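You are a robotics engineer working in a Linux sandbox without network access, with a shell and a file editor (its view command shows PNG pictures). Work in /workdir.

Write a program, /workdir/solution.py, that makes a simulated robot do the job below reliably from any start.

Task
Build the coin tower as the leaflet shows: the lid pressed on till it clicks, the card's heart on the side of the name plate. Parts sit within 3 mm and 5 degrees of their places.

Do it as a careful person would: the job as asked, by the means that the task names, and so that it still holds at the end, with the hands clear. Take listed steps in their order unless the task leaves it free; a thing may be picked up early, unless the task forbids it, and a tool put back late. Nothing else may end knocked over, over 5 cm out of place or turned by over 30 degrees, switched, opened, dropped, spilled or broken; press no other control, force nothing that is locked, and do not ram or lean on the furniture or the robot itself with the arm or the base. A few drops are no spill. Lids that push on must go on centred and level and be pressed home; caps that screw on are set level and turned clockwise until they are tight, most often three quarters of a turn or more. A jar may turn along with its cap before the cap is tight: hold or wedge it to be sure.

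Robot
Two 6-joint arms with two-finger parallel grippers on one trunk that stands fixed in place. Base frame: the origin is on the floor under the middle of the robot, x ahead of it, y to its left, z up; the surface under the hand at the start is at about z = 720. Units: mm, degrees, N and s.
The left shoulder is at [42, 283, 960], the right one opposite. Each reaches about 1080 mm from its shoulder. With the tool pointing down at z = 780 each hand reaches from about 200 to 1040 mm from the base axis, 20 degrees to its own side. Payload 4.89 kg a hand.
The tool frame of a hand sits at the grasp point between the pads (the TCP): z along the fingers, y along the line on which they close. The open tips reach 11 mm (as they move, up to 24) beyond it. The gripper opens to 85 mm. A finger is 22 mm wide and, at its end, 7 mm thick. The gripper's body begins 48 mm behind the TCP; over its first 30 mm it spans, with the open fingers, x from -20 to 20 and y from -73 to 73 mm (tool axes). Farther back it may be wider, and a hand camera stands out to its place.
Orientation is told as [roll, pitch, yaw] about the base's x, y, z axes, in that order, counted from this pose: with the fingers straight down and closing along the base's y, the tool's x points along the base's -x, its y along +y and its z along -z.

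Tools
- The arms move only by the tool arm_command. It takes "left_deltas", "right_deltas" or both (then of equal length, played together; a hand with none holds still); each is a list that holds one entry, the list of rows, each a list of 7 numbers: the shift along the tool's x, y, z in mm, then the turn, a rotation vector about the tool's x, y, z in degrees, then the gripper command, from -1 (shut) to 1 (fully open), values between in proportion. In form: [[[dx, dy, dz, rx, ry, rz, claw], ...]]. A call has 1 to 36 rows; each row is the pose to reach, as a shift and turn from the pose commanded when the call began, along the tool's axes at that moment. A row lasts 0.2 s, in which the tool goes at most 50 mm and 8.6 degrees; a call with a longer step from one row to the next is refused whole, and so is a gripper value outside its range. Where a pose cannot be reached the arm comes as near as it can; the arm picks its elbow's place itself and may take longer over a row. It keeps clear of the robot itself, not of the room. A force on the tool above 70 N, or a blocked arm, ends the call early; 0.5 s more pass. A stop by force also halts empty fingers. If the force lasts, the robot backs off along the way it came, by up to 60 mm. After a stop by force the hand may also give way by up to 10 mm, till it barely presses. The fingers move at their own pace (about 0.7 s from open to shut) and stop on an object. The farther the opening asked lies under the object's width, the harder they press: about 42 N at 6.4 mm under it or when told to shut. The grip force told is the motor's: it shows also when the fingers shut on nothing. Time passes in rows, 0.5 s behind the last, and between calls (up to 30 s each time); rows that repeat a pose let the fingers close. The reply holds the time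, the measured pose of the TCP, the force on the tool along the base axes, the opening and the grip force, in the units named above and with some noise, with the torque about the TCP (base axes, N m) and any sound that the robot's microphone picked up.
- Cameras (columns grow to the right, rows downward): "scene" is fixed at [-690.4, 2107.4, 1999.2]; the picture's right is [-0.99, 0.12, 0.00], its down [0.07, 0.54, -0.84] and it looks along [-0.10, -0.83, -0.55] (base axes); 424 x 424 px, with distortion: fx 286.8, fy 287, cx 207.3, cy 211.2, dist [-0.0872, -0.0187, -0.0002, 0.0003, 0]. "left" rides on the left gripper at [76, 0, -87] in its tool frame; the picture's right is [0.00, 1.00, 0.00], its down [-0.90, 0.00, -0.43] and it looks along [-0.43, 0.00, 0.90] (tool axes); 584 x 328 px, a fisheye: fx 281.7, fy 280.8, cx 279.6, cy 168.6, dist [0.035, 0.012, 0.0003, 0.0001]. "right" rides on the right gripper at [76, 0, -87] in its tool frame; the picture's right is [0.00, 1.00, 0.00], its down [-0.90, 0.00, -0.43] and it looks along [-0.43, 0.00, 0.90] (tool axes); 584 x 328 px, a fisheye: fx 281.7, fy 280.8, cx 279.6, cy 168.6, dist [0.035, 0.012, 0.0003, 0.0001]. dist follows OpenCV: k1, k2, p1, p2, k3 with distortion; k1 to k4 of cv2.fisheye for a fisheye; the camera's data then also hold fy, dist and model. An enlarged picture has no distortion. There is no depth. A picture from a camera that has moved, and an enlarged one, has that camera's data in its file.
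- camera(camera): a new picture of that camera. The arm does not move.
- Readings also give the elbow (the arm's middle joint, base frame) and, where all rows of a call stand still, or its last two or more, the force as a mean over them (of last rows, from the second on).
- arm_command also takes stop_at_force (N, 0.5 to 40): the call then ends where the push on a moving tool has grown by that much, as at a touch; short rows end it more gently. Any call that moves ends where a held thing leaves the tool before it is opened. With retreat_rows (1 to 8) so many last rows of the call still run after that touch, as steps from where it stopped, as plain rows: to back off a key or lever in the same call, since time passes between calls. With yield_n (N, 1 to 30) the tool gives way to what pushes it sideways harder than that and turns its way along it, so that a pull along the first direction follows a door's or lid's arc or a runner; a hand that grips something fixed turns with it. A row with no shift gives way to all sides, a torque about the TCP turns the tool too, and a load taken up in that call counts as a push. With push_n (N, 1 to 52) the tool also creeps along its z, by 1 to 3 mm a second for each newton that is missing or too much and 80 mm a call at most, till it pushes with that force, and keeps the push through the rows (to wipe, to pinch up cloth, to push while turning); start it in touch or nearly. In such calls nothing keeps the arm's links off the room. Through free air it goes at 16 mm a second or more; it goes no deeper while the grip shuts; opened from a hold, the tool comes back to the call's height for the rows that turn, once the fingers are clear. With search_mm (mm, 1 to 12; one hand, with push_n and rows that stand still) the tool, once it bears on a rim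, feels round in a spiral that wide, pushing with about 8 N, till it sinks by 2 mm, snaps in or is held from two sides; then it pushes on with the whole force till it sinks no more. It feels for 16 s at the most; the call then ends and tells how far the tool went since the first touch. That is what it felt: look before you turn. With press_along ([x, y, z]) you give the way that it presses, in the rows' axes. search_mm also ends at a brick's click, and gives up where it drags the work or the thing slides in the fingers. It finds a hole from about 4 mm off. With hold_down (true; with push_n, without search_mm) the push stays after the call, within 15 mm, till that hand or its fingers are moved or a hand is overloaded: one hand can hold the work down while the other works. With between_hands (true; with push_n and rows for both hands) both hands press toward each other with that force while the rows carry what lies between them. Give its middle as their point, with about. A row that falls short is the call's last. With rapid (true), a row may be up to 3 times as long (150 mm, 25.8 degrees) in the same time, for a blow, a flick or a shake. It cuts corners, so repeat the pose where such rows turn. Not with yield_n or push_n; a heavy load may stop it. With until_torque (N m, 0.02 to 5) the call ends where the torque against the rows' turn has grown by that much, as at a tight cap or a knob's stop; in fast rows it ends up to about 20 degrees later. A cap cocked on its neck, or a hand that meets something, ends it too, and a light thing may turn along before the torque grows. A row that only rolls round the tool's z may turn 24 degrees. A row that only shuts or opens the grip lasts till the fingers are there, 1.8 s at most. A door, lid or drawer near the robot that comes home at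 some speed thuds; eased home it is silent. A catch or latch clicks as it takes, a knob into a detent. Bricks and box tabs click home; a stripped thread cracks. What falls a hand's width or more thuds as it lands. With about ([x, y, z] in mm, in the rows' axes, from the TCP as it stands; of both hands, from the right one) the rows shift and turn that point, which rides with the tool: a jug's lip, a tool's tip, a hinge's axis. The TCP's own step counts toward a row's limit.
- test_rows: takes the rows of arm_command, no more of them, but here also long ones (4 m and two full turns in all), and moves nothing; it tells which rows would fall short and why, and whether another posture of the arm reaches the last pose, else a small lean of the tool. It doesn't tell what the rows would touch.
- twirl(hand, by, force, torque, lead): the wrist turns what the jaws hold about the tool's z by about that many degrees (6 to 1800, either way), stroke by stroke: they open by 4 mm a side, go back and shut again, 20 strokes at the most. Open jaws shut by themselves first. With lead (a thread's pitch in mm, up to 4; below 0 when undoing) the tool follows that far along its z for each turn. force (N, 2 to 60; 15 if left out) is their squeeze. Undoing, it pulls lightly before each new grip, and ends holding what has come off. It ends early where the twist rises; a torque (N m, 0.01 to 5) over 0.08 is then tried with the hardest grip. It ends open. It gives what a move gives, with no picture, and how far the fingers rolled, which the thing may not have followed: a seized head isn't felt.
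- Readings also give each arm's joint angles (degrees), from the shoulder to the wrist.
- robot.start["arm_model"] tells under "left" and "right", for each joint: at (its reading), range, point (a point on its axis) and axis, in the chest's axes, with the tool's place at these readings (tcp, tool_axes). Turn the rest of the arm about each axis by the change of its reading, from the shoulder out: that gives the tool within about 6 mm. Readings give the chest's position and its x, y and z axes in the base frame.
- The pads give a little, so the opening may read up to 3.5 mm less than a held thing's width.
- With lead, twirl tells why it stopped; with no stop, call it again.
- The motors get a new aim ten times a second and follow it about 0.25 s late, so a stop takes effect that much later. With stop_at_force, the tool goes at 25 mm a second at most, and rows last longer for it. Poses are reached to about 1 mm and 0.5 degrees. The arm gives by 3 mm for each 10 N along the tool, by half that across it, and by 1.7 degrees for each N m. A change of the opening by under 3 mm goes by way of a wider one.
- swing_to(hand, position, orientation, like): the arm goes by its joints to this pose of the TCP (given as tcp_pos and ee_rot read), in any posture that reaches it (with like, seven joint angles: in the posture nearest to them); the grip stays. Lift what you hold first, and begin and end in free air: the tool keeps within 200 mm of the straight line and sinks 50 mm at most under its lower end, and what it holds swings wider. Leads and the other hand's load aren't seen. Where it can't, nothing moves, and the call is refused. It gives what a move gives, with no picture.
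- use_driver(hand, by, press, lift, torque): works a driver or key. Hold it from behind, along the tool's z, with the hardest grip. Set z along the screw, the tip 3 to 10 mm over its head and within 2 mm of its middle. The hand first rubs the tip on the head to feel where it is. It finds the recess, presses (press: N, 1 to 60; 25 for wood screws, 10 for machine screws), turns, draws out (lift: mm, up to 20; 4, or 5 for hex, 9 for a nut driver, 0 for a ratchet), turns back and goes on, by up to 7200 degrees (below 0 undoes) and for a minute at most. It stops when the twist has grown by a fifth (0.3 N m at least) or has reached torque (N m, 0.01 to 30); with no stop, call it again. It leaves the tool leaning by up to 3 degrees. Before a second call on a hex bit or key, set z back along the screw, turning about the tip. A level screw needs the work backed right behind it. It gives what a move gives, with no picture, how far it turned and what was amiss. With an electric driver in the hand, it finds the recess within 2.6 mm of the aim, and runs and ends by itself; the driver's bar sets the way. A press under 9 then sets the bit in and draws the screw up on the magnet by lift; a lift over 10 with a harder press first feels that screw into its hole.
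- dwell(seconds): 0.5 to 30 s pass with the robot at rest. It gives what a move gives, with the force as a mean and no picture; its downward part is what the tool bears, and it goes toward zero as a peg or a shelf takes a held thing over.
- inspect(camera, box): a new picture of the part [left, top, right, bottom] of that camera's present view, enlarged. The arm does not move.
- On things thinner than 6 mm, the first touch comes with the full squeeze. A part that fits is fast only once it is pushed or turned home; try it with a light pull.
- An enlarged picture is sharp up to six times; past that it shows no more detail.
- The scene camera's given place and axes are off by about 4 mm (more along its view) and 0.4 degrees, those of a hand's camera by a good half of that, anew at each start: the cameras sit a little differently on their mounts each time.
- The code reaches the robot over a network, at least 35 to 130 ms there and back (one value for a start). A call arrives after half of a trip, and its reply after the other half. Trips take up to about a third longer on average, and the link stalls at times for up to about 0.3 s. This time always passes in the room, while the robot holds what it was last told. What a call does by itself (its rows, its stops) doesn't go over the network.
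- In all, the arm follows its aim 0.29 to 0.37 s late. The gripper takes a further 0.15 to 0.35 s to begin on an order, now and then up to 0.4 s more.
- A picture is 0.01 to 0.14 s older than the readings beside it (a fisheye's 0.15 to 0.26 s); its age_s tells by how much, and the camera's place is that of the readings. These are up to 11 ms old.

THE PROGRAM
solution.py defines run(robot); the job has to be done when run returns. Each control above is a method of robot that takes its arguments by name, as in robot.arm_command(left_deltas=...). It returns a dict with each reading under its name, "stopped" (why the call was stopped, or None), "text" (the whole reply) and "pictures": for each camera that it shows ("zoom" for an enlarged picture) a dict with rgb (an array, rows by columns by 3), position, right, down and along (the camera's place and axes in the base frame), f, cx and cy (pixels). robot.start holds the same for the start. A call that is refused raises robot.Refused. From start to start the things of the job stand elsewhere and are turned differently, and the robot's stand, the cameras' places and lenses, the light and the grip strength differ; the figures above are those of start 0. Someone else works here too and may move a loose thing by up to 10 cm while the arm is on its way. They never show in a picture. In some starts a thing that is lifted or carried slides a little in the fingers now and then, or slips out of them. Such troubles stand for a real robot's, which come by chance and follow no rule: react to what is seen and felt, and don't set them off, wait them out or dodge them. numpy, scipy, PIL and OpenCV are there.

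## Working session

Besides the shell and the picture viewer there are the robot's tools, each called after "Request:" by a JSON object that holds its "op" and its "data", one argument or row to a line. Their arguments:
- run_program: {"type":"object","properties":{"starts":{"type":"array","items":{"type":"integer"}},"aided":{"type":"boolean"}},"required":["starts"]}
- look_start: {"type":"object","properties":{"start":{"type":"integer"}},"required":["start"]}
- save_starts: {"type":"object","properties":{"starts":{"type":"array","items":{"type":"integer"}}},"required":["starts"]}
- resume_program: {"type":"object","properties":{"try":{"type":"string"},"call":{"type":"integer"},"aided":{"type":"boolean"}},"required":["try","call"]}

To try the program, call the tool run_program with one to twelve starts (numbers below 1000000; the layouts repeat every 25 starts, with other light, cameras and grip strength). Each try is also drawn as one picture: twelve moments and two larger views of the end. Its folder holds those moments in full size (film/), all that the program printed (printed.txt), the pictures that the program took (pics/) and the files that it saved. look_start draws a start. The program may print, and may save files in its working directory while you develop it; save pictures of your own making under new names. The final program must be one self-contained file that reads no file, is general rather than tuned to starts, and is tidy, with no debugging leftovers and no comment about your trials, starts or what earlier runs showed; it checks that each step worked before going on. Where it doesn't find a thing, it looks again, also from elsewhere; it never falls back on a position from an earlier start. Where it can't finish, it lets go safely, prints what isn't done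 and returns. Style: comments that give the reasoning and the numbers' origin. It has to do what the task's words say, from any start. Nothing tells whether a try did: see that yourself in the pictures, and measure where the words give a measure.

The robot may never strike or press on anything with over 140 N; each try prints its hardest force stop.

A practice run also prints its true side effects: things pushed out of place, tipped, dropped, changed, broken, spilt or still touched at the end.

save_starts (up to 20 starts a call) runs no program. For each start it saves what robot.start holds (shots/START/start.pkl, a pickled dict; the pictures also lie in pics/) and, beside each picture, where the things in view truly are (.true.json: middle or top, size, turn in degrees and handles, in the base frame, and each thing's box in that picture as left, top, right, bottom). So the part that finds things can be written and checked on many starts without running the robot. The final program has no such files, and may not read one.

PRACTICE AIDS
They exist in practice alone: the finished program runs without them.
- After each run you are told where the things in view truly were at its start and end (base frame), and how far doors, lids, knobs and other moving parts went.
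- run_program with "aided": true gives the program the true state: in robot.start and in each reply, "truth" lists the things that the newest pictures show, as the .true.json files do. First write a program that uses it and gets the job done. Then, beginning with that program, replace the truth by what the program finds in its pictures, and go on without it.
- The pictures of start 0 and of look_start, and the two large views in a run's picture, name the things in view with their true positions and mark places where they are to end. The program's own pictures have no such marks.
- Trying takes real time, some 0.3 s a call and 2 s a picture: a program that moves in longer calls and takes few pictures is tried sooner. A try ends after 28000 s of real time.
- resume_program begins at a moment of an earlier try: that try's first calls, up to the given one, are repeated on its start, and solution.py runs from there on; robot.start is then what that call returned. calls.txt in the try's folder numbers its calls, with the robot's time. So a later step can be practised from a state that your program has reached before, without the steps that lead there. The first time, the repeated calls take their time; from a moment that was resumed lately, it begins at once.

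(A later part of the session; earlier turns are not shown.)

```bash
cd /workdir; cat dev/src/60_robot*
```

```text
# --------------------------------------------------------------------------
# Moving and looking.
# --------------------------------------------------------------------------

ROW_MM, ROW_DEGREES, MAX_ROWS = 42.0, 7.5, 36         # a little under what a row and a call allow
ROOM = 18                                             # mm kept round the hand on its way: it cuts corners
TOUCH, PUSH = 6, 10                                   # N: well over the noise; enough to slide a part down a lead-in
BACK_OFF = frame((0, 0, -70))                         # where the fingers come from and go back to
PARKED = {hand: aimed((600, side * 540, 1220), (640, side * 190, TABLE_GUESS)) for hand, side in SIDE.items()}


class Scene:
    """Where the things were last seen, and which of them are built together."""

    def __init__(self):
        self.table, self.place, self.tower = TABLE_GUESS, {}, ["base"]

    def solid(self, *without):
        things = [moved(T, SHAPES[name].solid) for name, T in self.place.items() if name not in without]
        return join(box(250, 1400, -1000, 1000, 0, self.table), *things)

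    def blockers(self, name):
        """What may hide a thing: not the clear case, nor the table and the board's plate, which lie under it."""
        return join(self.solid(name, "case", "board")[1:], moved(self.place["board"], SHAPES["board"].solid[1:]))

    def points(self, name):
        return apply(self.place[name], SHAPES[name].mid)

    def seats(self, name):
        """The poses in which a part is in its place; the case and the lid fit either way round."""
        seat = self.place[STEPS[name].onto] @ STEPS[name].seat
        return [seat] + [seat @ frame(R=turn(z=180))] * (name in ("case", "lid"))

    def seat_near(self, name, T):
        return min(self.seats(name), key=lambda seat: apart(seat, T)[1])

    def move_tower(self, member, T):
        """The base is loose: where one member of the tower has gone, the others have gone with it."""
        change = T @ inv(self.place[member])
        for name in self.tower:
            self.place[name] = change @ self.place[name]


class Body:
    """The robot: its readings, moves along checked ways, and pictures."""

    def __init__(self, robot, scene):
        self.robot, self.scene, self.reading = robot, scene, robot.start
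        self.arms = {hand: Arm(hand, robot.start) for hand in HANDS}
        self.cameras = {hand: Camera(robot.start["pictures"][hand]) for hand in HANDS}
        self.asked_opening = {hand: FULL_OPENING for hand in HANDS}
        self.clicked = False
        self.holds = {}                               # for a hand that holds a part: its name and the grip

    def tool(self, hand):
        R = Rotation.from_euler("xyz", self.reading[hand + "_ee_rot"], degrees=True).as_matrix()
        return frame(self.reading[hand + "_tcp_pos"], R @ DOWN)

    def opening(self, hand):
        return self.reading[hand + "_gripper_width"]

    def force(self, hand):
        return np.array(self.reading.get(hand + "_mean force", self.reading[hand + "_ft_force"]))

    def nearest_hand(self, T):
        return min(HANDS, key=lambda hand: apart(self.tool(hand), T)[0])

    def held_pose(self, hand):
        return self.tool(hand) @ inv(self.holds[hand][1].pose)

    def load(self, hand):
        """The solid that a hand holds, in its tool's axes."""
        if hand not in self.holds:
            return NOTHING
        name, grip = self.holds[hand]
        return moved(inv(grip.pose), SHAPES[name].solid)

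    def solid(self, hand, T=None):
        T = self.tool(hand) if T is None else T
        return join(moved(T, hand_solid(self.opening(hand))), self.arms[hand].links(T))

    def obstacles(self, hand):
        other = OTHER[hand]
        return join(self.scene.solid(), ROBOT_STAND, self.solid(other), moved(self.tool(other), self.load(other)))

    def send(self, hand, steps, **options):
        """One call; the steps are poses relative to the tool's present aim. Returns why it stopped."""
        claw = 2 * self.asked_opening[hand] / FULL_OPENING - 1
        rows = [[*map(float, step[:3, 3]), *map(float, turn_vector(step)), float(claw)] for step in steps]
        self.reading = self.robot.arm_command(**{hand + "_deltas": [rows]}, **options)
        stopped = self.reading["stopped"]
        self.clicked |= any(sound in self.reading["text"].partition("heard:")[2] for sound in ("click", "snap"))
        for holder, (name, grip) in self.holds.items():
            if self.opening(holder) < grip.width - 5 or (holder == hand and "left the tool" in (stopped or "")):
                del self.holds[holder]
                raise Setback(f"the {name} slipped out of the fingers")
        return stopped

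    def set_fingers(self, hand, opening):
        if opening != self.asked_opening[hand]:
            self.asked_opening[hand] = opening
            self.send(hand, [np.eye(4)] * 3)

    def follow(self, hand, goals, pace=1.0):
        """Go through the poses in straight lines."""
        here = self.tool(hand)
        poses = [P for A, B in zip([here] + goals, goals)
                 for P in self.arms[hand].between(A, B, pace * ROW_MM, pace * ROW_DEGREES)]
        poses += poses[-1:] * 2                       # the arm trails its aim by up to two rows
        while poses:
            # A row's turn is told from the call's start, so a call must stay under half a turn.
            batch = list(itertools.takewhile(lambda P: apart(here, P)[1] < 170, poses[:MAX_ROWS]))
            stopped = self.send(hand, [inv(here) @ P for P in batch])
            if stopped:
                raise Setback(f"the {hand} hand was stopped: {stopped}")
            here, poses = batch[-1], poses[len(batch):]

    def feel(self, hand, goal, force, step=5.0, by=None):
        """Go straight to a pose, or `by` another, `step` mm a row. Returns why it stopped, if something pushed back."""
        here = self.tool(hand)
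        changes = [inv(here) @ T for T in (here, by, goal) if T is not None]
        ends = [np.append(T[:3, 3], np.radians(turn_vector(T))) for T in changes]
        counts = [max(np.divide(apart(A, B), (step, 2))) for A, B in zip(changes, changes[1:])]
        counts = np.multiply(counts, min(1, (MAX_ROWS - 3) / (sum(counts) + 1e-9))).astype(int) + 1
        rows = [row for a, b, count in zip(ends, ends[1:], counts) for row in np.linspace(a, b, count + 1)[1:]]
        return self.send(hand, [nudge(row, np.zeros(3)) for row in rows + rows[-1:]], stop_at_force=force)

    def press(self, hand, force, rows=10, shift=(0, 0, 0), **options):
        """Push straight down with this force, while the hand stands or goes sideways by the shift."""
        R = self.tool(hand)[:3, :3]
        steps = [frame(share * R.T @ shift) for share in np.linspace(0, 1, rows)]
        self.send(hand, steps, push_n=force, press_along=(R.T @ -UP).tolist(), **options)

    def search(self, hand):
        """Let a held part that bears on a rim feel round and sink in. One call goes 80 mm at the most."""
        start = self.tool(hand)
        self.press(hand, PUSH, MAX_ROWS, search_mm=3)
        if apart(start, self.tool(hand))[0] > 75:
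            self.feel(hand, raised(self.tool(hand), -40), PUSH, 2)

    def touch(self, hand, T):
        """Come down with shut fingers onto something that they should meet at this pose. Tells whether they did."""
        self.set_fingers(hand, 0)
        self.go(hand, raised(T, 20))
        return self.feel(hand, raised(T, -8), TOUCH, 2)

    def back_off(self, hand):
        self.feel(hand, self.tool(hand) @ BACK_OFF, PUSH)

    def detours(self, hand, T):
        """Poses that a way from or to T may lead by: over it, behind it, nearer to the shoulder and before that."""
        arm = self.arms[hand]
        homeward = frame(120 * unit((arm.root - T[:3, 3]) * (1, 1, 0)))
        home = arm.pose(np.array([520, arm.side * 280, self.scene.table]), -UP, arm.roll(T))
        return [raised(P, lift) for P in (T, T @ BACK_OFF @ BACK_OFF, homeward @ T, home)
                for lift in {max(0, self.scene.table + height - P[2, 3]) for height in (0, 170, 270, 400)}]

    def route(self, hand, goal, room=ROOM):
        """Waypoints of the quickest way that leaves this much room, or None."""
        arm, start, obstacles = self.arms[hand], self.tool(hand), self.obstacles(hand)
        load = self.load(hand)
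        solid = join(hand_solid(self.opening(hand)), load, moved(frame((0, 0, 15)), load))    # it may slide out a bit
        slack = min(arm.slack(start), 0) - 4          # so that a hand at the edge of its reach can still leave
        start_gap, goal_gap = (arm.gap(T, solid, obstacles, slack) for T in (start, goal))
        if goal_gap < 1:
            return None

        def clear(P):
            # Near its ends a way cannot have more room than they have.
            gone, to_go = apart(start, P)[0], apart(P, goal)[0]
            needed = min(room, start_gap - 2 + 0.05 * gone, goal_gap - 2 + 0.05 * to_go)
            return arm.gap(P, solid, obstacles, slack) >= (needed if gone < 80 else max(needed, 0))

        stops = [start, goal, *(P for T in (start, goal, PARKED[hand]) for P in self.detours(hand, T) if clear(P))]
        rows = np.array([[max(np.divide(apart(A, B), (ROW_MM, ROW_DEGREES))) + 3 for B in stops] for A in stops])
        checked = set()
        while True:                                   # legs are checked only when the quickest way needs them
            _, onward = dijkstra(rows, indices=1, return_predecessors=True)
            if onward[0] < 0:
                return None
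            way = [0]
            while way[-1] != 1:
                way.append(onward[way[-1]])
            for a, b in set(zip(way, way[1:])) - checked:
                checked.add((a, b))
                if not all(map(clear, arm.between(stops[a], stops[b], 25, 12))):
                    rows[a, b] = rows[b, a] = np.inf
            if np.isfinite(rows[way[:-1], way[1:]]).all():
                return [stops[k] for k in way[1:]]

    def go(self, hand, goal):
        """By a roomy way if there is one, else slowly by a narrow one. A load is carried gently."""
        for room, pace in ((ROOM, 0.6 if hand in self.holds else 1.0), (ROOM / 3, 0.3)):
            way = self.route(hand, goal, room)
            if way:
                return self.follow(hand, way, pace)
        raise Setback(f"the {hand} hand has no clear way")

    def hemmed_in(self, hand):
        return self.route(hand, PARKED[hand], ROOM / 3) is None

    def park(self, *hands):
        """Out of the other arm's way, looking over the table from the side. A hemmed-in hand goes last."""
        away = [hand for hand in hands if apart(self.tool(hand), PARKED[hand])[0] > 15]
        for hand in sorted(away, key=self.hemmed_in):
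            if self.hemmed_in(hand):
                self.feel(hand, raised(self.tool(hand), 60), TOUCH)       # there is more room higher up
            self.go(hand, PARKED[hand])
        for hand in hands:
            self.set_fingers(hand, FULL_OPENING)

    def face(self, hand, points, wanted, distance, roll=None, keep_off=NOTHING):
        """Bring a camera to where it sees most of the points, near the wanted directions, distance and wrist roll."""
        arm, centre = self.arms[hand], (points.min(0) + points.max(0)) / 2
        roll = np.clip(arm.roll(self.tool(hand)), -120, 120) if roll is None else roll
        obstacles = self.obstacles(hand)
        options = []
        for azimuth, elevation, farther in itertools.product(range(0, 360, 15), range(15, 85, 10), (0, 100, 250)):
            direction = turn(z=azimuth) @ turn(y=-elevation)[:, 0]
            eye = centre + (distance + farther) * direction
            cost = angle(direction, np.atleast_2d(wanted)).min() + farther / 5
            cost += 120 * hidden(obstacles, points[::len(points) // 30 + 1], eye).mean()
            surplus = arm.roll(aimed(eye, centre)) - roll
            options += [(cost + abs(extra) / 6, eye, surplus + extra) for extra in range(-135, 181, 45)]
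        obstacles, solid = join(obstacles, keep_off), hand_solid(FULL_OPENING)
        poses = (aimed(eye, centre, spin) for _, eye, spin in cheapest_first(options))
        for T in itertools.islice((T for T in poses if arm.gap(T, solid, obstacles) > ROOM + 7), 12):
            way = self.route(hand, T)
            if way:
                self.follow(hand, way)
                return self.set_fingers(hand, FULL_OPENING)
        raise Setback(f"the {hand} camera has nowhere to look from")

    def picture(self, hand, points=None):
        """An enlarged picture that just holds the points or, without any, of all that the fingers leave free."""
        camera, pose = self.cameras[hand], self.tool(hand) @ CAMERA_MOUNT
        centre, half = np.array([0, -0.24]), 0.58
        if points is not None:
            local = apply(inv(pose), points)
            flat = local[:, :2] / np.maximum(local[:, 2:], 1)
            centre = (flat.min(0) + flat.max(0)) / 2
            half = np.clip(np.ptp(flat, axis=0).max() / 2 + 0.05, 0.16, 0.6)   # 0.16 is the sharpest enlargement
        lens = camera.lens
        ends = centre + half * np.array([[-1, 0], [0, -1], [1, 0], [0, 1]])
        matrix = np.array([[lens["f"], 0, lens["cx"]], [0, lens["fy"], lens["cy"]], [0, 0, 1]])
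        pixels = cv2.fisheye.distortPoints(ends[None], matrix, np.asarray(lens["dist"], float))[0]
        size = np.array(lens["rgb"].shape[1::-1])
        low = np.clip([pixels[0, 0], pixels[1, 1]], 0, size - 60)
        high = np.clip([pixels[2, 0], pixels[3, 1]], low + 60, size)
        reply = self.robot.inspect(camera=hand, box=[int(v) for v in (*low, *high)])
        return View(reply["pictures"]["zoom"], camera, pose[:3, 3],
                    join(moved(self.tool(hand), finger_solid(self.opening(hand))), self.solid(OTHER[hand])))
```

```bash
cd /workdir; cat dev/src/70_plan* dev/src/80_watch*
```

```text
# --------------------------------------------------------------------------
# Planning: which hand takes a part how, and whether it passes it to the other.
# --------------------------------------------------------------------------

# A grip: the tool's pose in the part's axes, the width held, the opening before and after, how poor a
# hold it is, and whether it is good enough to fit the part with.
Grip = collections.namedtuple("Grip", "pose width opening cost precise")
HOVER = 10                                            # mm under a part while it is measured over its seat


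def grips(contact, along, across, width, tilts, depths, cost=0.0, precise=False):
    """Grips that close `across` on a point; the fingers point `along`, tilted about the closing line.

    A depth is how far the tips reach past the point; at 11 mm the pads have a square hold round it.
    """
    found = []
    for tilt, depth, y in itertools.product(tilts, depths, (across, -across)):
        z = turn(*tilt * across) @ along
        pose = frame(contact - z * (fingertip(width) - depth), np.column_stack([np.cross(y, z), y, z]))
        found.append(Grip(pose, width, min(width + 20, FULL_OPENING),
                          cost + abs(tilt) / 4 + 1.5 * (max(depths) - depth), precise))
    return found


def swept(grip):
    """The room that a hand takes while it closes or opens."""
    return join(hand_solid(grip.opening), finger_solid(grip.width + 4))


def hands_gap(first, second):
    return clearance(*(moved(grip.pose, swept(grip)) for grip in (first, second)))


def part_grips(name):
    """The grips from above that fit a part, and others for picking it up however it may lie."""
    found = []
    if name in RAMP_HEIGHT:
        top, chute = RAMP_HEIGHT[name], chute_pose(RAMP_HEIGHT[name])
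        found += grips((0, 0, top - 16), -UP, Y, 30, range(-60, 61, 12), (17, 10, 3), precise=True)
        found += grips((0, 0, 7), UP, Y, 30, range(-100, 101, 20), (6, 1))
        found += grips(apply(chute, (36, 0, 0)), -chute[:3, 0], Y, 30, range(-100, 101, 20), (7,), 5)
        for s in (-1, 1):
            for z in range(top - 40, 0, -14):
                found += grips((0, 0, z), s * Y, X, 16, range(-60, 61, 20), (9, 2))
            found += grips(apply(chute, (36, 0, 0)), s * Y, chute[:3, 2], 6, range(-60, 61, 20), (10, 3), 25)
    elif name == "case":
        for z, along in ((CASE_HEIGHT, -UP), (0, UP)):
            for x in (0, -35, 35):
                found += grips((x, 0, z) + 20 * along, along, Y, 44, range(-60, 61, 15), (17, 8), abs(x) / 3, z > 0)
            # Lying flat it is too wide for the fingers, so one of them goes in at an open end, as far as
            # its tilt allows with 2.5 mm to spare above and below, and they pinch a narrow wall.
            for s, t, (tilt, depth) in itertools.product((-1, 1), (-1, 1), ((30, 16), (45, 13), (58, 10), (68, 3))):
                y = (16.5 - 11 / np.cos(np.radians(tilt))) * t * along[2]
                found += grips((s * 55.5, y, z), along, t * X, 3, (tilt,), (depth,), 16 - depth)
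        for s in (-1, 1):
            found += grips((-37 * s, 0, 45), s * X, Y, 44, range(-45, 46, 15), (17, 8), 5)
    elif name == "lid":
        for x, s in itertools.product((0, -42, 42), (-1, 1)):
            found += grips((x, 0, 13), s * UP, Y, 48, range(-84, 85, 12), (9, 6, 3, 0), abs(x) / 4, x == 0 > s)
            if x:
                found += grips((x, 0, 9.5), s * Y, UP, 19, range(-60, 61, 20), (5, -5), 10)
    else:
        found += grips((0, 0, 80), -UP, Y, 4, range(-45, 46, 15), (17, 8), precise=True)
        for contact, along in (((0, 0, 14), UP), ((26, 0, 30), -X), ((-26, 0, 30), X), ((26, 0, 70), -X), ((-26, 0, 70), X)):
            found += grips(contact, along, Y, 4, range(-45, 46, 15), (12, 0))
        # Lying flat it just fits between the open fingers.
        for z, s in itertools.product((12, 30, 50, 70, 88), (-1, 1)):
            found += grips((0, 0, z), s * Y, X, CARD_WIDTH, (-40, -20, 0, 20, 40), (10, 5, 1.5, 0.5), 10 + abs(z - 50) / 2)
    return [grip for grip in found if clearance(moved(grip.pose, swept(grip)), SHAPES[name].solid) > 1.5]


class Planner:
    """Chooses grips and poses for one part among the things as they stand."""

    def __init__(self, body, name):
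        self.arms, self.name, self.scene = body.arms, name, body.scene
        self.obstacles = join(self.scene.solid(name), ROBOT_STAND)
        self.grips = part_grips(name)

    def cost(self, hand, grip, part, lift=40):
        """How awkward it is to reach the part at a pose with this grip and to lift it; inf if impossible."""
        arm, T = self.arms[hand], part @ grip.pose
        if T[2, 2] > 0:
            return np.inf
        solid, least = swept(grip), np.inf
        for P in (T, T @ BACK_OFF, raised(T, lift), T @ frame(BACK_OFF[:3, 3] / 2), raised(T, lift / 2)):
            least = min(least, arm.gap(P, solid, self.obstacles))
            if least < 1.5:
                return np.inf
        crossing = max(0, -SIDE[hand] * apply(T, (0, 0, -150))[1])
        return 60 / least + crossing / 12 + angle(T[:3, 2], -UP) / 10 + max(0, abs(arm.roll(T)) - 150)

    def seating(self, hand, grip):
        """The cost of fitting the part with this grip, and the best of its seats."""
        return min(((self.cost(hand, grip, seat, STEPS[self.name].entry + HOVER) if grip.precise else np.inf, seat)
                    for seat in self.scene.seats(self.name)), key=lambda option: option[0])

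    def passes(self, holds):
        """Ways to pass the part from one of the (cost, hand, grip) holds to a grip that can fit it."""
        takers = {hand: cheapest_first((grip.cost + self.seating(hand, grip)[0], grip) for grip in self.grips)
                  for hand in HANDS}
        options = []
        for cost, hand, grip in holds:
            for onward, second in takers[OTHER[hand]]:
                spread = angle(grip.pose[:3, 2], second.pose[:3, 2])
                # Side by side the wrists would collide; head-on they would be stretched straight.
                gap = hands_gap(grip, second) if 35 < spread < 150 else 0
                if gap > 4:
                    options.append((cost + onward + 150 / gap + max(0, spread - 110) / 3, hand, grip, second))
        return cheapest_first(options)[:40]

    def room_for_both(self, hand, grip, second, part):
        """The least gap round the two arms while the part is passed at this pose."""
        giver, taker = self.arms[hand], self.arms[OTHER[hand]]
        A, B = part @ grip.pose, part @ second.pose
        loaded = join(swept(grip), moved(inv(grip.pose), SHAPES[self.name].solid))
        gap = min(arm.gap(T @ back, solid, self.obstacles)
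                  for arm, T, solid in ((giver, A, loaded), (taker, B, swept(second))) for back in (np.eye(4), BACK_OFF))
        if gap < 0:
            return gap
        return min(gap, clearance(giver.links(A), join(taker.links(B), moved(B, HAND_BODY))),
                   clearance(taker.links(B), moved(A, HAND_BODY)))

    def meeting(self, hand, grip, second, near):
        """A pose of the part in free air where both hands reach it, each leaning to its own side."""
        a, b = grip.pose[:3, 2], second.pose[:3, 2]
        across, up = SIDE[hand] * unit(b - a), -unit(a + b)
        level = frame(R=[np.cross(across, up), across, up]) @ frame(-SHAPES[self.name].centre)
        spots = np.array(list(itertools.product((500, 620), (-200, 0, 200), self.scene.table + np.array([150, 280]))))
        turns = sorted(itertools.product((0, -30, 30, -55, 55), (0, -30, 30)), key=norm)
        for spot, (yaw, lean) in itertools.product(sorted(spots, key=lambda spot: norm(spot - near)), turns):
            part = frame(spot, turn(z=yaw) @ turn(y=lean)) @ level
            rolls = self.arms[hand].roll(part @ grip.pose), self.arms[OTHER[hand]].roll(part @ second.pose)
            if np.abs(rolls).max() < 150 and self.room_for_both(hand, grip, second, part) > ROOM + 7:
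                return part
        return None

    def holds(self):
        """The (cost, hand, grip) ways to pick the part up. Where it is hemmed in, the fingers open less."""
        for less in (0, 12):
            narrowed = [grip._replace(opening=max(grip.opening - less, grip.width + 5)) for grip in self.grips]
            holds = cheapest_first((grip.cost + self.cost(hand, grip, self.scene.place[self.name]), hand, grip)
                                   for hand in HANDS for grip in narrowed)
            if holds:
                break
        return holds

    def drag(self, share):
        """A hand, its pose with shut fingers on the part, and the shift that slides the part into the open.

        The share tells where the fingers come down: at 0 on its middle, at 1 on the ground just behind it.
        """
        solid, fingers = moved(self.scene.place[self.name], SHAPES[self.name].solid), hand_solid(0)
        middle, tips = solid[0, 0], corners(solid)
        higher = corners(self.obstacles)[:, 2].reshape(-1, 8).max(1) > tips[:, 2].min() + 5
        walls, beneath = self.obstacles[higher], join(solid, self.obstacles[~higher])

        def merit(shift):
            room = sum(clearance(moved(frame(part * shift), solid), walls, 60) for part in (0.25, 0.5, 1))
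            return room + shift @ unit(self.scene.place["board"][:3, 3] - middle) / 4     # away from the table's edge

        shifts = sorted((45 * turn(z=azimuth)[:, 0] for azimuth in range(0, 360, 15)), key=merit, reverse=True)
        leans = [-UP] + [turn(z=azimuth) @ turn(y=tilt) @ -UP for tilt in (20, 40) for azimuth in range(0, 360, 45)]
        hands = sorted(HANDS, key=lambda hand: -SIDE[hand] * middle[1])
        for shift, z, hand, roll in itertools.product(shifts[:13], leans, hands, (0, 45, -45, 90, -90, 135, -135)):
            spot = middle - share * unit(shift) * (np.max((middle - tips) @ unit(shift)) + 16)
            T = self.arms[hand].pose(np.append(spot[:2], self.scene.table) - fingertip(0) * z, z, roll)
            while clearance(moved(T, fingers), beneath) < 0:
                T = raised(T, 2)
            way = (raised(T, 20), T, frame(shift / 2) @ T, frame(shift) @ T)
            if all(self.arms[hand].gap(P, fingers, walls) > 3 for P in way):
                return hand, T, shift
        raise Setback(f"no hand reaches the {self.name} where it lies")

    def first_grip(self, holds):
        """A hand and grip that can also fit the part; else one that can pass it on; else any that gets it out."""
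        for _, hand, grip in cheapest_first((cost + self.seating(*hold)[0], *hold) for cost, *hold in holds):
            return hand, grip
        for _, hand, grip, second in self.passes(holds[:40]):
            if self.meeting(hand, grip, second, self.scene.place[self.name][:3, 3]) is not None:
                return hand, grip
        return holds[0][1:]

    def next_grip(self, hand, grip, near):
        """Where the other hand takes the part over, and with which grip; None if it cannot."""
        for _, _, _, second in self.passes([(0, hand, grip)]):
            part = self.meeting(hand, grip, second, near)
            if part is not None:
                return part, second
        return None

    def as_held(self, grip, pose):
        """The grip as it was measured. One that has slid far is no longer good for fitting the part."""
        precise = any(planned.precise and planned.width == grip.width and np.less(apart(planned.pose, pose), 10).all()
                      for planned in self.grips)
        return grip._replace(pose=pose, precise=precise)

    def resting_places(self, hand, grip, near):
        """Poses on free spots of the board or the table where this grip can put the part, upright if possible."""
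        shape, board = SHAPES[self.name], self.scene.place["board"]
        spots = [*apply(board, list(itertools.product(range(-240, 241, 60), (-70, 0, 70), [0]))),
                 *np.array(list(itertools.product(range(440, 801, 60), range(-480, 481, 60), [self.scene.table])))]
        # An open hand needs this much room, whichever way it comes for the part.
        spots = [spot for spot in spots if clearance(moved(frame(spot), block(180, 180, 2, 150)), self.obstacles) > 0]
        for tilt, spot in itertools.product((0, 90, -90, 180), sorted(spots, key=lambda spot: norm(spot - near))[:12]):
            poses = [resting(shape, turn(z=yaw) @ turn(x=tilt), *spot) for yaw in range(0, 360, 45)]
            for _, T in cheapest_first((self.cost(hand, grip, T), T) for T in poses)[:1]:
                yield T


# --------------------------------------------------------------------------
# Keeping track of the things.
# --------------------------------------------------------------------------

SEEN, SURE = 0.36, 0.42           # a fit scores about 0.2 by chance, and from 0.5 up at a thing's true pose
ALLOWED = (2.5, 4.5)              # mm and degrees: the task's 3 and 5, less the error of measuring


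class Watch:
    """Takes pictures and keeps the scene true to them."""

    def __init__(self, body):
        self.body, self.scene, self.place = body, body.scene, body.scene.place
        self.outlooks = itertools.cycle([(380, 190, 1330), (760, 120, 1200), (420, 360, 1130), (520, 30, 1250)])

    def survey(self, hands=HANDS):
        """Wide pictures of the table from above and from the side, each time from a new outlook."""
        views, outlook = [], next(self.outlooks)
        for hand in hands:
            eye, target = np.array([outlook, (670, 190, TABLE_GUESS)]) * (1, SIDE[hand], 1)
            self.body.go(hand, aimed(eye, target))
            views.append(self.body.picture(hand))
            self.body.park(hand)
            views.append(self.body.picture(hand))
        return views

    def two_sides(self, hand, subjects, elevation, first=None, keep_off=NOTHING):
        """Close pictures of each set of points, from two directions that are nearly square to each other."""
        wanted = turn(z=-SIDE[hand] * 25) @ turn(y=elevation) @ -X if first is None else first
        views = []
        for _ in range(2):
            self.body.face(hand, subjects[0], wanted, 280, keep_off=keep_off)
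            views += [self.body.picture(hand, points) for points in subjects]
            sight = unit((views[-1].eye - subjects[0].mean(0)) * (1, 1, 0)) + np.tan(np.radians(elevation)) * UP
            wanted = [turn(z=azimuth) @ sight for azimuth in (-105, 105)]
        return views

    def set_up(self):
        """Find the base, calibrate the cameras on it, then find the board and the leaflet."""
        wide = self.survey()
        guesses = base_guesses(wide, TABLE_GUESS)
        points = np.concatenate([apply(T, SHAPES["base"].mid) for T in guesses])
        views = list(wide)
        for hand in HANDS:
            views.append(self.body.picture(hand, points))
            # Rolling the wrist tells an error of the camera's seat from an error of the base's pose.
            for elevation, roll in ((75, -100), (45, 0), (75, 100)):
                self.body.face(hand, points, turn(y=elevation) @ -X, 340, SIDE[hand] * roll)
                views.append(self.body.picture(hand, points))
            self.body.park(hand)
        cameras = list(self.body.cameras.values())
        base, score = calibrate(cameras, views, max(guesses, key=lambda T: calibrate(cameras, views, T)[1]))
        if score < SEEN:
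            raise Setback("the base was not found")
        self.scene.table = base[2, 3] - BOARD_THICKNESS
        self.place["base"] = base
        self.place["board"], _ = best_fit(wide, SHAPES["board"], [base @ BOARD_FROM_BASE], stiffness=RESTING)
        leaflet, score = find_leaflet(wide, self.place["board"])
        if score < SEEN:
            raise Setback("the leaflet was not found")
        self.place["leaflet"] = leaflet
        self.search(wide, STEPS)

    def hints(self, name):
        """Poses worth trying first: where a part was last seen, its seat and, for the card, its stand."""
        last = [self.place[name]] if name in self.place else []
        seat = self.scene.seats(name)[:1] if STEPS[name].onto in self.scene.tower else []
        return last + seat + [self.place["board"] @ STAND_ON_BOARD] * (name == "card")

    def search(self, views, names):
        """Look for things all over the table; what is not found is forgotten."""
        low, high = np.array([*REACH_LOW, self.scene.table]), np.array([*REACH_HIGH, self.scene.table + 210])
        for name in names:
            if name == "base":
                # The tower may hide one of its ends, which shifts the guess along it.
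                guesses = [T @ frame(x * X) for T in base_guesses(views, self.scene.table) for x in range(-12, 13, 6)]
                T, _ = best_fit(views, SHAPES[name], [self.place[name], *guesses], self.scene.blockers(name), RESTING)
                self.scene.move_tower(name, T)
                continue
            self.place[name], score = find(views, name, low, high, self.hints(name), self.scene)
            if score < SEEN:
                del self.place[name]

    def take_stock(self, doubted):
        """Park the hands, check that the loose things are still where they were, and search for any in doubt."""
        self.body.park(*HANDS)
        views = [self.body.picture(hand) for hand in HANDS]
        loose = ["base"] + [name for name in STEPS if name not in self.scene.tower]
        lost = [name for name in loose if name == doubted or name not in self.place
                or fit(views, SHAPES[name], self.place[name], COARSE, self.scene.blockers(name))[1] < SEEN]
        if lost:
            self.search(self.survey(), lost)

    def locate(self, name):
        """Measure a loose part from close by. Returns the pictures."""
        if name not in self.place:
            raise Setback(f"the {name} is not in sight")
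        centre = apply(self.place[name], SHAPES[name].centre)
        views = self.two_sides("left" if centre[1] > 0 else "right", [self.scene.points(name)], 50)
        low = np.array([*centre[:2] - 150, self.scene.table])
        self.place[name], score = find(views, name, low, centre + 150, self.hints(name), self.scene)
        if score < SURE:
            del self.place[name]
            raise Setback(f"the {name} is not where it was seen")
        return views

    def measure_held(self, hand, views):
        """The pose of a held part, which may have turned between the pads or slid down their whole length."""
        (name, grip), tool = self.body.holds[hand], self.body.tool(hand)
        downhill = -unit(tool[2, :3] * (1, 0, 1))
        guesses = [tool @ nudge(np.append(mm * downhill, np.radians(degrees) * Y), (0, 0, 10)) @ inv(grip.pose)
                   for mm in (0, -6, *range(6, 37, 6)) for degrees in (0, -7, 7, -14, 14, -22, 22, -32, 32)]
        T, score = best_fit(views, SHAPES[name], guesses, self.scene.blockers(name))
        if score < SEEN:
            raise Setback(f"the {name} is not seen in the fingers")
        return T

    def measure_tower(self, member, views, hiding=NOTHING):
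        """Measure a member of the tower, which may have slid and turned on the board. False if it is not there."""
        blockers = join(self.scene.blockers(member), hiding)
        T, score = best_fit(views, SHAPES[member], [self.place[member]], blockers, LEVEL)
        if score > SEEN:
            self.scene.move_tower(member, T)
        return score > SEEN

    def misfit(self, name):
        return apart(self.place[name], self.scene.seat_near(name, self.place[name]))

    def in_place(self, name):
        """Take the nearer hand away and see with the other whether the part sits as it should."""
        hand, points, onto = self.body.nearest_hand(self.place[name]), self.scene.points(name), STEPS[name].onto
        self.body.park(hand)
        views = self.two_sides(OTHER[hand], [points, np.concatenate([points, self.scene.points(onto)])], 35)
        if not self.measure_tower(onto, views):
            raise Setback("the tower is not where it was")
        guesses = [raised(T, height) for T in self.hints(name) for height in (0, 6)]      # it may have caught on the way
        self.place[name], score = best_fit(views, SHAPES[name], guesses, self.scene.blockers(name))
        return (score > SEEN and np.less(self.misfit(name), ALLOWED).all()
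                and (name != "card" or heart_sign(views, self.place[name]) > 0))
```

```bash
cd /workdir; cat dev/src/10_* dev/src/20_* dev/src/30_*
```

```text
import collections
import itertools

import cv2
import numpy as np
from scipy.sparse.csgraph import dijkstra
from scipy.spatial import ConvexHull
from scipy.spatial.transform import Rotation

HANDS = ("left", "right")
SIDE = {"left": 1, "right": -1}
OTHER = {"left": "right", "right": "left"}
X, Y, UP = np.eye(3)


class Setback(Exception):
    """A step did not work out; the caller looks again and retries."""


# --------------------------------------------------------------------------
# Geometry. A pose is a 4 x 4 matrix. A solid is an array of boxes, each five
# rows: its centre, its three axes and its half sizes.
# --------------------------------------------------------------------------

inv = np.linalg.inv
norm = np.linalg.norm
CORNERS = np.array(list(itertools.product((-1.0, 1.0), repeat=3)))


def unit(v):
    v = np.asarray(v, float)
    return v / np.maximum(norm(v, axis=-1, keepdims=True), 1e-12)


def dot(a, b):
    return np.sum(a * b, axis=-1)


def cheapest_first(options):
    """Tuples sorted by the cost that they begin with; the impossible ones are left out."""
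    return sorted((option for option in options if option[0] < np.inf), key=lambda option: option[0])


def turn(x=0.0, y=0.0, z=0.0):
    """The matrix of a rotation vector in degrees."""
    return cv2.Rodrigues(np.radians([float(x), float(y), float(z)]))[0]


def turn_vector(R):
    return Rotation.from_matrix(R[..., :3, :3]).as_rotvec(degrees=True)


def angle(a, b):
    return np.degrees(np.arccos(np.clip(dot(unit(a), unit(b)), -1, 1)))


def frame(p=(0, 0, 0), R=np.eye(3)):
    T = np.eye(4)
    T[:3, :3], T[:3, 3] = R, p
    return T


def raised(T, height):
    return frame(UP * height) @ T


def nudge(step, pivot):
    """A shift and a turn (radians) about a pivot, from six numbers."""
    R = turn(*np.degrees(step[3:]))
    return frame(pivot + step[:3] - R @ pivot, R)


def apply(T, points):
    return np.asarray(points, float) @ T[:3, :3].T + T[:3, 3]


def apart(A, B):
    """Distance and angle between two poses."""
    chord = norm(A[:3, :3] - B[:3, :3]) / np.sqrt(8)
    return norm(A[:3, 3] - B[:3, 3]), np.degrees(2 * np.arcsin(min(chord, 1)))


def box(x0, x1, y0, y1, z0, z1):
    lo, hi = np.array([x0, y0, z0], float), np.array([x1, y1, z1], float)
    return np.vstack([(lo + hi) / 2, np.eye(3), np.abs(hi - lo) / 2])[None]


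def block(length, width, z0, z1, x=0.0, y=0.0):
    return box(x - length / 2, x + length / 2, y - width / 2, y + width / 2, z0, z1)


def rod(a, b, across, radius):
    """A square bar round the line from a to b that overhangs both ends by its radius."""
    length = norm(b - a)
    along = (b - a) / length
    return np.array([[(a + b) / 2, along, across, np.cross(along, across), [length / 2 + radius, radius, radius]]])


def join(*solids):
    return np.concatenate([np.zeros((0, 5, 3)), *solids])


def moved(T, solid):
    out = solid.copy()
    out[:, :4] = solid[:, :4] @ T[:3, :3].T
    out[:, 0] += T[:3, 3]
    return out


def corners(solid):
    return (solid[:, :1] + (CORNERS * solid[:, 4:]) @ solid[:, 1:4]).reshape(-1, 3)


def clearance(A, B, enough=30.0):
    """The gap between two solids, at most `enough`, by separating axes; below 0 they overlap."""
    offset = B[None, :, 0] - A[:, None, 0]
    extent_a, extent_b = ((s[:, 4:] @ np.abs(s[:, 1:4]))[:, 0] for s in (A, B))
    i, j = np.nonzero((np.abs(offset) - extent_a[:, None] - extent_b < enough).all(-1))
    if not len(i):
        return enough
    a, b = A[i, 1:4], B[j, 1:4]
    axes = np.concatenate([a, b, unit(np.cross(a[:, :, None], b[:, None]).reshape(-1, 9, 3) + 1e-9)], 1)
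    gaps = (np.abs(axes @ offset[i, j, :, None])
            - np.abs(axes @ a.transpose(0, 2, 1)) @ A[i, 4, :, None]
            - np.abs(axes @ b.transpose(0, 2, 1)) @ B[j, 4, :, None])
    return min(enough, gaps.max(1).min())


def in_boxes(solid, points):
    """The points in the axes of each box: boxes x points x 3."""
    return (np.atleast_2d(points)[None] - solid[:, :1]) @ solid[:, 1:4].transpose(0, 2, 1)


def hidden(solid, points, eye):
    """Which points the solid hides from the eye. Points on its near surface count as seen."""
    start = in_boxes(solid, points)
    way = in_boxes(solid, eye) - start + 1e-9
    half = solid[:, 4:] - 0.05
    t0, t1 = (-half - start) / way, (half - start) / way
    return (np.minimum(t0, t1).max(-1).clip(0) < np.maximum(t0, t1).min(-1).clip(None, 1)).any(0)


# --------------------------------------------------------------------------
# The things. Their sizes (mm) were measured by fitting these models to close
# pictures from many sides. Each has its origin under its middle (a ramp: under
# its bore), z up and x along its length.
# --------------------------------------------------------------------------

def box_edges(solid, bevel):
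    """Edges as (end, end, normal of one face, normal of the other, radius of the rounding)."""
    edges = []
    for centre, *axes, half in solid:
        for i, s, t in itertools.product(range(3), (-1, 1), (-1, 1)):
            j, k = (i + 1) % 3, (i + 2) % 3
            mid = centre + s * half[j] * axes[j] + t * half[k] * axes[k]
            edges.append((mid - half[i] * axes[i], mid + half[i] * axes[i], s * axes[j], t * axes[k], bevel))
    return edges


def ring(length, width, z, x=0.0):
    """The sides of a level rectangle as (end, end, outward direction)."""
    ends = np.array([(x + a * length / 2, b * width / 2, z) for a, b in ((-1, -1), (1, -1), (1, 1), (-1, 1))])
    return [(a, b, unit(np.cross(b - a, UP))) for a, b in zip(ends, np.roll(ends, -1, 0))]


def rim(length, width, z, bevel, x=0.0, facing=1):
    """The edges of an opening in a level face."""
    return [(a, b, facing * UP, -outward, bevel) for a, b, outward in ring(length, width, z, x)]


class Shape:
    """A thing's solid, and its edges cut into short pieces that can be looked for in pictures."""

    def __init__(self, solid, edges, piece):
        self.solid = solid
        self.hull = corners(solid)[ConvexHull(corners(solid)).vertices]
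        self.centre = (self.hull.min(0) + self.hull.max(0)) / 2
        self.radius = norm(self.hull - self.centre, axis=1).max()
        # Half turns about its main axes: the poses that are easily mistaken for the true one.
        self.flips = [nudge(np.append([0, 0, 0], np.pi * axis), self.hull.mean(0))
                      for axis in np.linalg.eigh(np.cov(self.hull.T))[1].T]
        pieces = []
        for a, b, face1, face2, bevel in edges:
            length = norm(b - a) - 2          # corners are rounded: leave out 1 mm at each end
            count = max(1, round(length / piece))
            half = unit(b - a) * length / count / 2
            for k in range(count if length > 1.5 else 0):
                mid = a + unit(b - a) + (2 * k + 1) * half
                touching = (np.abs(in_boxes(solid, mid)) < solid[:, 4:] + 0.05).all(-1).sum()
                if touching < 2:              # a seam between two boxes shows no edge
                    pieces.append((mid, half, face1, face2, [bevel]))
        self.mid, self.half, self.face1, self.face2, self.bevel = map(np.array, zip(*pieces))

    def seen_from(self, eye):
        """For each piece: where its rounded edge appears, whether it is seen, whether it is outline."""
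        sight = unit(eye - self.mid)
        a, b = dot(self.face1, sight), dot(self.face2, sight)
        outline = a * b < 0
        outward = self.face1 + self.face2
        grazing = unit(np.cross(self.half, sight))
        grazing *= np.sign(dot(grazing, outward))[:, None]
        core = self.mid - self.bevel * outward / (1 + dot(self.face1, self.face2))[:, None]
        points = core + self.bevel * np.where(outline[:, None], grazing, unit(outward))
        seen = (np.abs(dot(unit(self.half), sight)) < 0.97) & (np.maximum(a, b) > 0.08)
        return points, seen & ~hidden(self.solid, self.mid, eye), outline


def chute_pose(height):
    return frame((8, 0, height - 3), turn(y=15.2))


def ramp_shape(height):
    """A 16 x 30 sleeve with a square bore; from its top a railed chute falls 15 degrees along +x."""
    sleeve = block(16, 30, 0, height)
    chute = moved(chute_pose(height),
                  join(box(0, 46, -15, 15, -2.9, 0), box(0, 46, -15, -13, 0, 3), box(0, 46, 13, 15, 0, 3)))
    edges = (box_edges(sleeve, 0.7) + box_edges(chute, 0.3)
             + rim(8.6, 8.6, height, bevel=0.6) + rim(8.6, 8.6, 0, facing=-1, bevel=0.6))
    return Shape(join(sleeve, chute), edges, 4)


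def case_shape():
    """An open tube with 3 mm walls, a white band at its foot and another 8 mm under its top."""
    walls = join(*[block(114, 3, 0, CASE_HEIGHT, y=s * 20.5) for s in (-1, 1)],
                 *[block(3, 38, 0, CASE_HEIGHT, x=s * 55.5) for s in (-1, 1)])
    bands = [(a, b, outward, outward, 0) for z in BAND_EDGES for a, b, outward in ring(114.6, 44.6, z)]
    return Shape(walls, box_edges(block(114, 44, 0, CASE_HEIGHT), 0) + bands, 9)


def lid_shape():
    """A 12 mm plate with the coin slot, on a 7 mm plug that goes into the case."""
    solid = join(block(118, 48, LID_PLUG, LID_HEIGHT), block(107, 37.6, 0, LID_PLUG))
    return Shape(solid, box_edges(solid, 1.9) + rim(32, 3.9, LID_HEIGHT, bevel=1.9), 6)


def card_shape():
    solid = block(CARD_WIDTH, 4, 0, 100)
    return Shape(solid, box_edges(solid, 0.6), 7)


def base_shape():
    """A slab on low feet with a plinth, two square posts and the card's slot; the name plate is at -y."""
    slab = block(*SLAB_SIZE, 2.5, SLAB_TOP)
    rest = join(block(107, 36.6, SLAB_TOP, PLINTH_TOP, x=TOWER_X),
                block(8, 8, PLINTH_TOP, TALL_TOP, x=TALL_X), block(8, 8, PLINTH_TOP, SHORT_TOP, x=SHORT_X),
                block(92, 18, SLAB_TOP, SLOT_TOP, x=SLOT_X))
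    # The slab's lower edges drown in its shadow and are left out.
    edges = [e for e in box_edges(slab, 2) if e[0][2] + e[1][2] > 10]
    return Shape(join(slab, rest), edges + box_edges(rest, 0.9) + rim(81, 4.7, SLOT_TOP, x=SLOT_X, bevel=1.1), 6)


def board_shape():
    """The job board with its three pegs and the card's stand; its origin lies in its top face."""
    pegs = [block(8, 8, 0, 20, x, y) for x, y in ((-88, 66), (235, -95), (-231, -85))]
    solid = join(block(620, 280, -BOARD_THICKNESS, 0), moved(STAND_ON_BOARD, block(92, 18, 0, 15)), *pegs)
    return Shape(solid, [e for e in box_edges(solid[:2], 0.6) if e[0][2] + e[1][2] > -1], 15)


def leaflet_shape():
    """An A3 sheet that leans back over its foot plate; its view from above is a dark panel round an orange one."""
    sheet = moved(PRINTED_LID, block(420, 297, -2, 0, -63.3, 103.5))
    printed = [(*apply(PRINTED_LID, [a, b]), PRINTED_LID[:3, 2], PRINTED_LID[:3, 2], 0)
               for a, b, _ in ring(88, 35.5, 0) + ring(182, 69, 0, x=37.5)]
    return Shape(join(sheet, box(-210, 210, 10, 193, 0, 3)), box_edges(sheet, 0) + printed, 15)


SLAB_SIZE, SLAB_TOP, PLINTH_TOP, SHORT_TOP, TALL_TOP, SLOT_TOP = (240, 90), 22, 30, 102, 132, 35.8
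TALL_X, TOWER_X, SHORT_X, SLOT_X = -94, -50, -6, 66
CASE_HEIGHT, BAND_EDGES = 135, (2, 6, 123, 127)
LID_PLUG, LID_HEIGHT, CARD_WIDTH, BOARD_THICKNESS = 7, 19, 80, 12
LID_SINKS = LID_PLUG - 1                              # clicked home, its plate stays just clear of the rim
TABLE_GUESS = 720                                     # as the task gives it; measured at the start
BOARD_FROM_BASE = frame((0, 65, 0))
STAND_ON_BOARD = frame((235, 30, 0), turn(z=6))
PRINTED_LID = frame((0, 0, 6), turn(x=60)) @ frame((63.3, 45, 0))
RAMP_HEIGHT = {"red": 45, "yellow": 75, "blue": 60}
RED_TOP = PLINTH_TOP + RAMP_HEIGHT["red"]
SHAPES = {name: ramp_shape(height) for name, height in RAMP_HEIGHT.items()}
SHAPES.update(case=case_shape(), lid=lid_shape(), card=card_shape(),
              base=base_shape(), board=board_shape(), leaflet=leaflet_shape())
# The parts without a colour of their own are searched for by their clearest lines: the card's sides, and
# the case's bands with the corners between them.
CLEAREST_LINES = {"case": [edge[:2] for edge in box_edges(block(114, 44, 4, 125), 0)],
                  "card": [apply(frame(UP * 50, turn(x=90)), side[:2]) for side in ring(CARD_WIDTH, 100, 0)]}

# The leaflet's steps in their order: what each part goes onto, its seat there, and how far above
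# that seat the two first meet.
Step = collections.namedtuple("Step", "onto seat entry")
STEPS = {"red": Step("base", frame((TALL_X, 0, PLINTH_TOP)), TALL_TOP - PLINTH_TOP),
         "yellow": Step("base", frame((SHORT_X, 0, PLINTH_TOP), turn(z=180)), SHORT_TOP - PLINTH_TOP),
         "blue": Step("base", frame((TALL_X, 0, RED_TOP)), TALL_TOP - RED_TOP),
         "case": Step("base", frame((TOWER_X, 0, SLAB_TOP)), RED_TOP + RAMP_HEIGHT["blue"] - SLAB_TOP),
         "lid": Step("case", frame((0, 0, CASE_HEIGHT - LID_SINKS)), LID_SINKS),
         "card": Step("base", frame((SLOT_X, 0, SLAB_TOP)), SLOT_TOP - SLAB_TOP)}


# --------------------------------------------------------------------------
# The robot's body, for telling what it reaches and what it would touch.
# --------------------------------------------------------------------------

DOWN = np.diag([-1.0, 1.0, -1.0])                     # the tool's axes at roll = pitch = yaw = 0
CAMERA_MOUNT = frame((76, 0, -87), turn(y=-25.5) @ turn(z=90))    # x right, y down, z along the view
FULL_OPENING = 85.0
# Link lengths as they follow from the joint points of robot.start["arm_model"].
UPPER_ARM, FOREARM, WRIST_LINK, WRIST_TO_TCP, WRIST_INSET = 425, 392, 100, 242, 134
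# The hand behind the fingers, measured in a picture from the other hand:
# housing up to the wrist, connector, camera, camera bracket.
HAND_BODY = join(box(-37, 37, -37, 37, -300, -98), box(-55, -30, -17, 17, -120, -80),
                 box(64, 101, -13, 13, -116, -80), box(37, 70, -6, 6, -126, -102))
# The plate that carries both arms and the mast behind them, from the scene picture, with room to spare.
ROBOT_STAND = join(box(-200, 215, -560, 560, 0, 805), box(-200, 20, -35, 35, 0, 1700))


def fingertip(opening):
    """How far the tips reach beyond the TCP: they swing on 57 mm links, from 11 (open) to 24."""
    return np.sqrt(57.0 ** 2 - (opening / 2 - 5) ** 2) - 32.4


def finger_solid(opening):
    """The pads, the knuckles behind them and the inner links, which slant in towards the palm."""
    tip, inner = fingertip(opening), opening / 2
    pads = [box(-11, 11, s * inner, s * (inner + 12), tip - 38, tip) for s in (-1, 1)]
    knuckles = [box(-16, 16, s * (inner + 1), s * (inner + 32), tip - 62, tip - 38) for s in (-1, 1)]
    slant = np.degrees(np.arcsin((inner - 5) / 57))
    links = [moved(frame((0, s * 12.7, -77.4), turn(x=-s * slant)), block(39, 8, 0, 57)) for s in (-1, 1)]
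    return join(*pads, *knuckles, *links)


def hand_solid(opening):
    span = max(66, opening / 2 + 32)
    return join(finger_solid(opening), box(-20, 20, -span, span, -98, -46), HAND_BODY)


def aimed(eye, target, roll=0.0):
    """The tool pose with the camera at `eye`, below the fingers at roll 0, and the target in clear sight."""
    sight = unit(np.subtract(target, eye))
    right = unit(np.cross(UP, sight))
    # The fingers fill a third of the picture; the middle of the rest is 12.5 degrees off the tool's z.
    R = np.column_stack([np.cross(right, sight), right, sight]) @ turn(z=roll) @ turn(y=12.5)
    return frame(eye - R @ CAMERA_MOUNT[:3, 3], R)


class Arm:
    """Closed-form kinematics of one arm, elbow up and wrist ahead as at the start."""

    def __init__(self, hand, start):
        model = start["arm_model"][hand]
        self.side = SIDE[hand]
        self.root = np.array(start["chest position"]) + model["point"][0]
        self.roll_limit = model["range"][6][1] - 10

    def wrist(self, tcp, z):
        """The wrist's centre, the arm plane's forward and sideways axes and the wrist link's axis."""
        centre = tcp - WRIST_TO_TCP * z
        dx, dy, _ = centre - self.root
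        heading = np.arctan2(dy, dx) + self.side * np.arcsin(WRIST_INSET / max(np.hypot(dx, dy), WRIST_INSET))
        ahead = np.array([np.cos(heading), np.sin(heading), 0])
        sideways = np.array([-ahead[1], ahead[0], 0])
        return centre, ahead, sideways, unit(np.cross(z, sideways))

    def roll(self, T):
        """The last joint's angle, counted anticlockwise from above for both arms."""
        link = self.wrist(T[:3, 3], T[:3, 2])[3]
        return np.degrees(np.arctan2(-link @ T[:3, 1], -link @ T[:3, 0]))

    def pose(self, tcp, z, roll):
        link = self.wrist(tcp, z)[3]
        return frame(tcp, np.column_stack([-link, np.cross(link, z), z]) @ turn(z=-roll))

    def slack(self, T):
        """How far (mm or degrees) a pose is from a stretched or folded elbow, a straight wrist and the roll's end."""
        centre, ahead, sideways, link = self.wrist(T[:3, 3], T[:3, 2])
        span = centre - WRIST_LINK * link - self.root
        reach = np.hypot(span @ ahead, span[2])
        bend = angle(T[:3, 2], self.side * sideways)  # under about 33 degrees the hand nears its own forearm
        return min(reach - 230, UPPER_ARM + FOREARM - 14 - reach, span @ ahead - 110,
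                   bend - 38, 157 - bend, self.roll_limit - abs(self.roll(T)))

    def links(self, T):
        """The arm's solid with the tool at T."""
        centre, ahead, sideways, link = self.wrist(T[:3, 3], T[:3, 2])
        knuckle = centre - WRIST_LINK * link
        out, up = (knuckle - self.root) @ ahead, knuckle[2] - self.root[2]
        cosine = (out ** 2 + up ** 2 + UPPER_ARM ** 2 - FOREARM ** 2) / (2 * np.hypot(out, up) * UPPER_ARM)
        lean = np.arctan2(out, up) - np.arccos(min(cosine, 1))
        elbow = self.root + UPPER_ARM * (np.sin(lean) * ahead + np.cos(lean) * UP)
        inset = -self.side * WRIST_INSET * sideways
        return join(rod(self.root + inset, elbow + inset, sideways, 58), rod(elbow, knuckle - inset, sideways, 44),
                    rod(knuckle - 1.1 * inset, knuckle, link, 40), rod(knuckle - 18 * link, centre, sideways, 39))

    def gap(self, T, solid, obstacles, slack=0.0):
        """The room left round the arm and a solid at its tool; far below 0 where the arm lacks the slack."""
        if self.slack(T) < slack:
            return -100.0
        return min(clearance(moved(T, solid), obstacles), clearance(self.links(T), obstacles))

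    def between(self, A, B, mm, degrees):
        """Poses on the straight way from A to B, closer near its ends. The last joint stays in its range."""
        roll_a, roll_b = self.roll(A), self.roll(B)
        count = int(max(np.divide(apart(A, B), (mm, degrees)))) + 1
        while True:
            shares = np.arange(1, count + 1) / count
            shares -= 0.6 * np.sin(2 * np.pi * shares) / (2 * np.pi)
            mixes = [(A + t * (B - A), roll_a + t * (roll_b - roll_a)) for t in shares]
            poses = [self.pose(mix[:3, 3], unit(mix[:3, 2]), roll) for mix, roll in mixes]
            excess = np.max(np.divide([apart(P, Q) for P, Q in zip([A] + poses, poses)], (mm, degrees)))
            if excess <= 1 or count > 200:
                return poses
            count = int(count * min(excess, 3)) + 1
```

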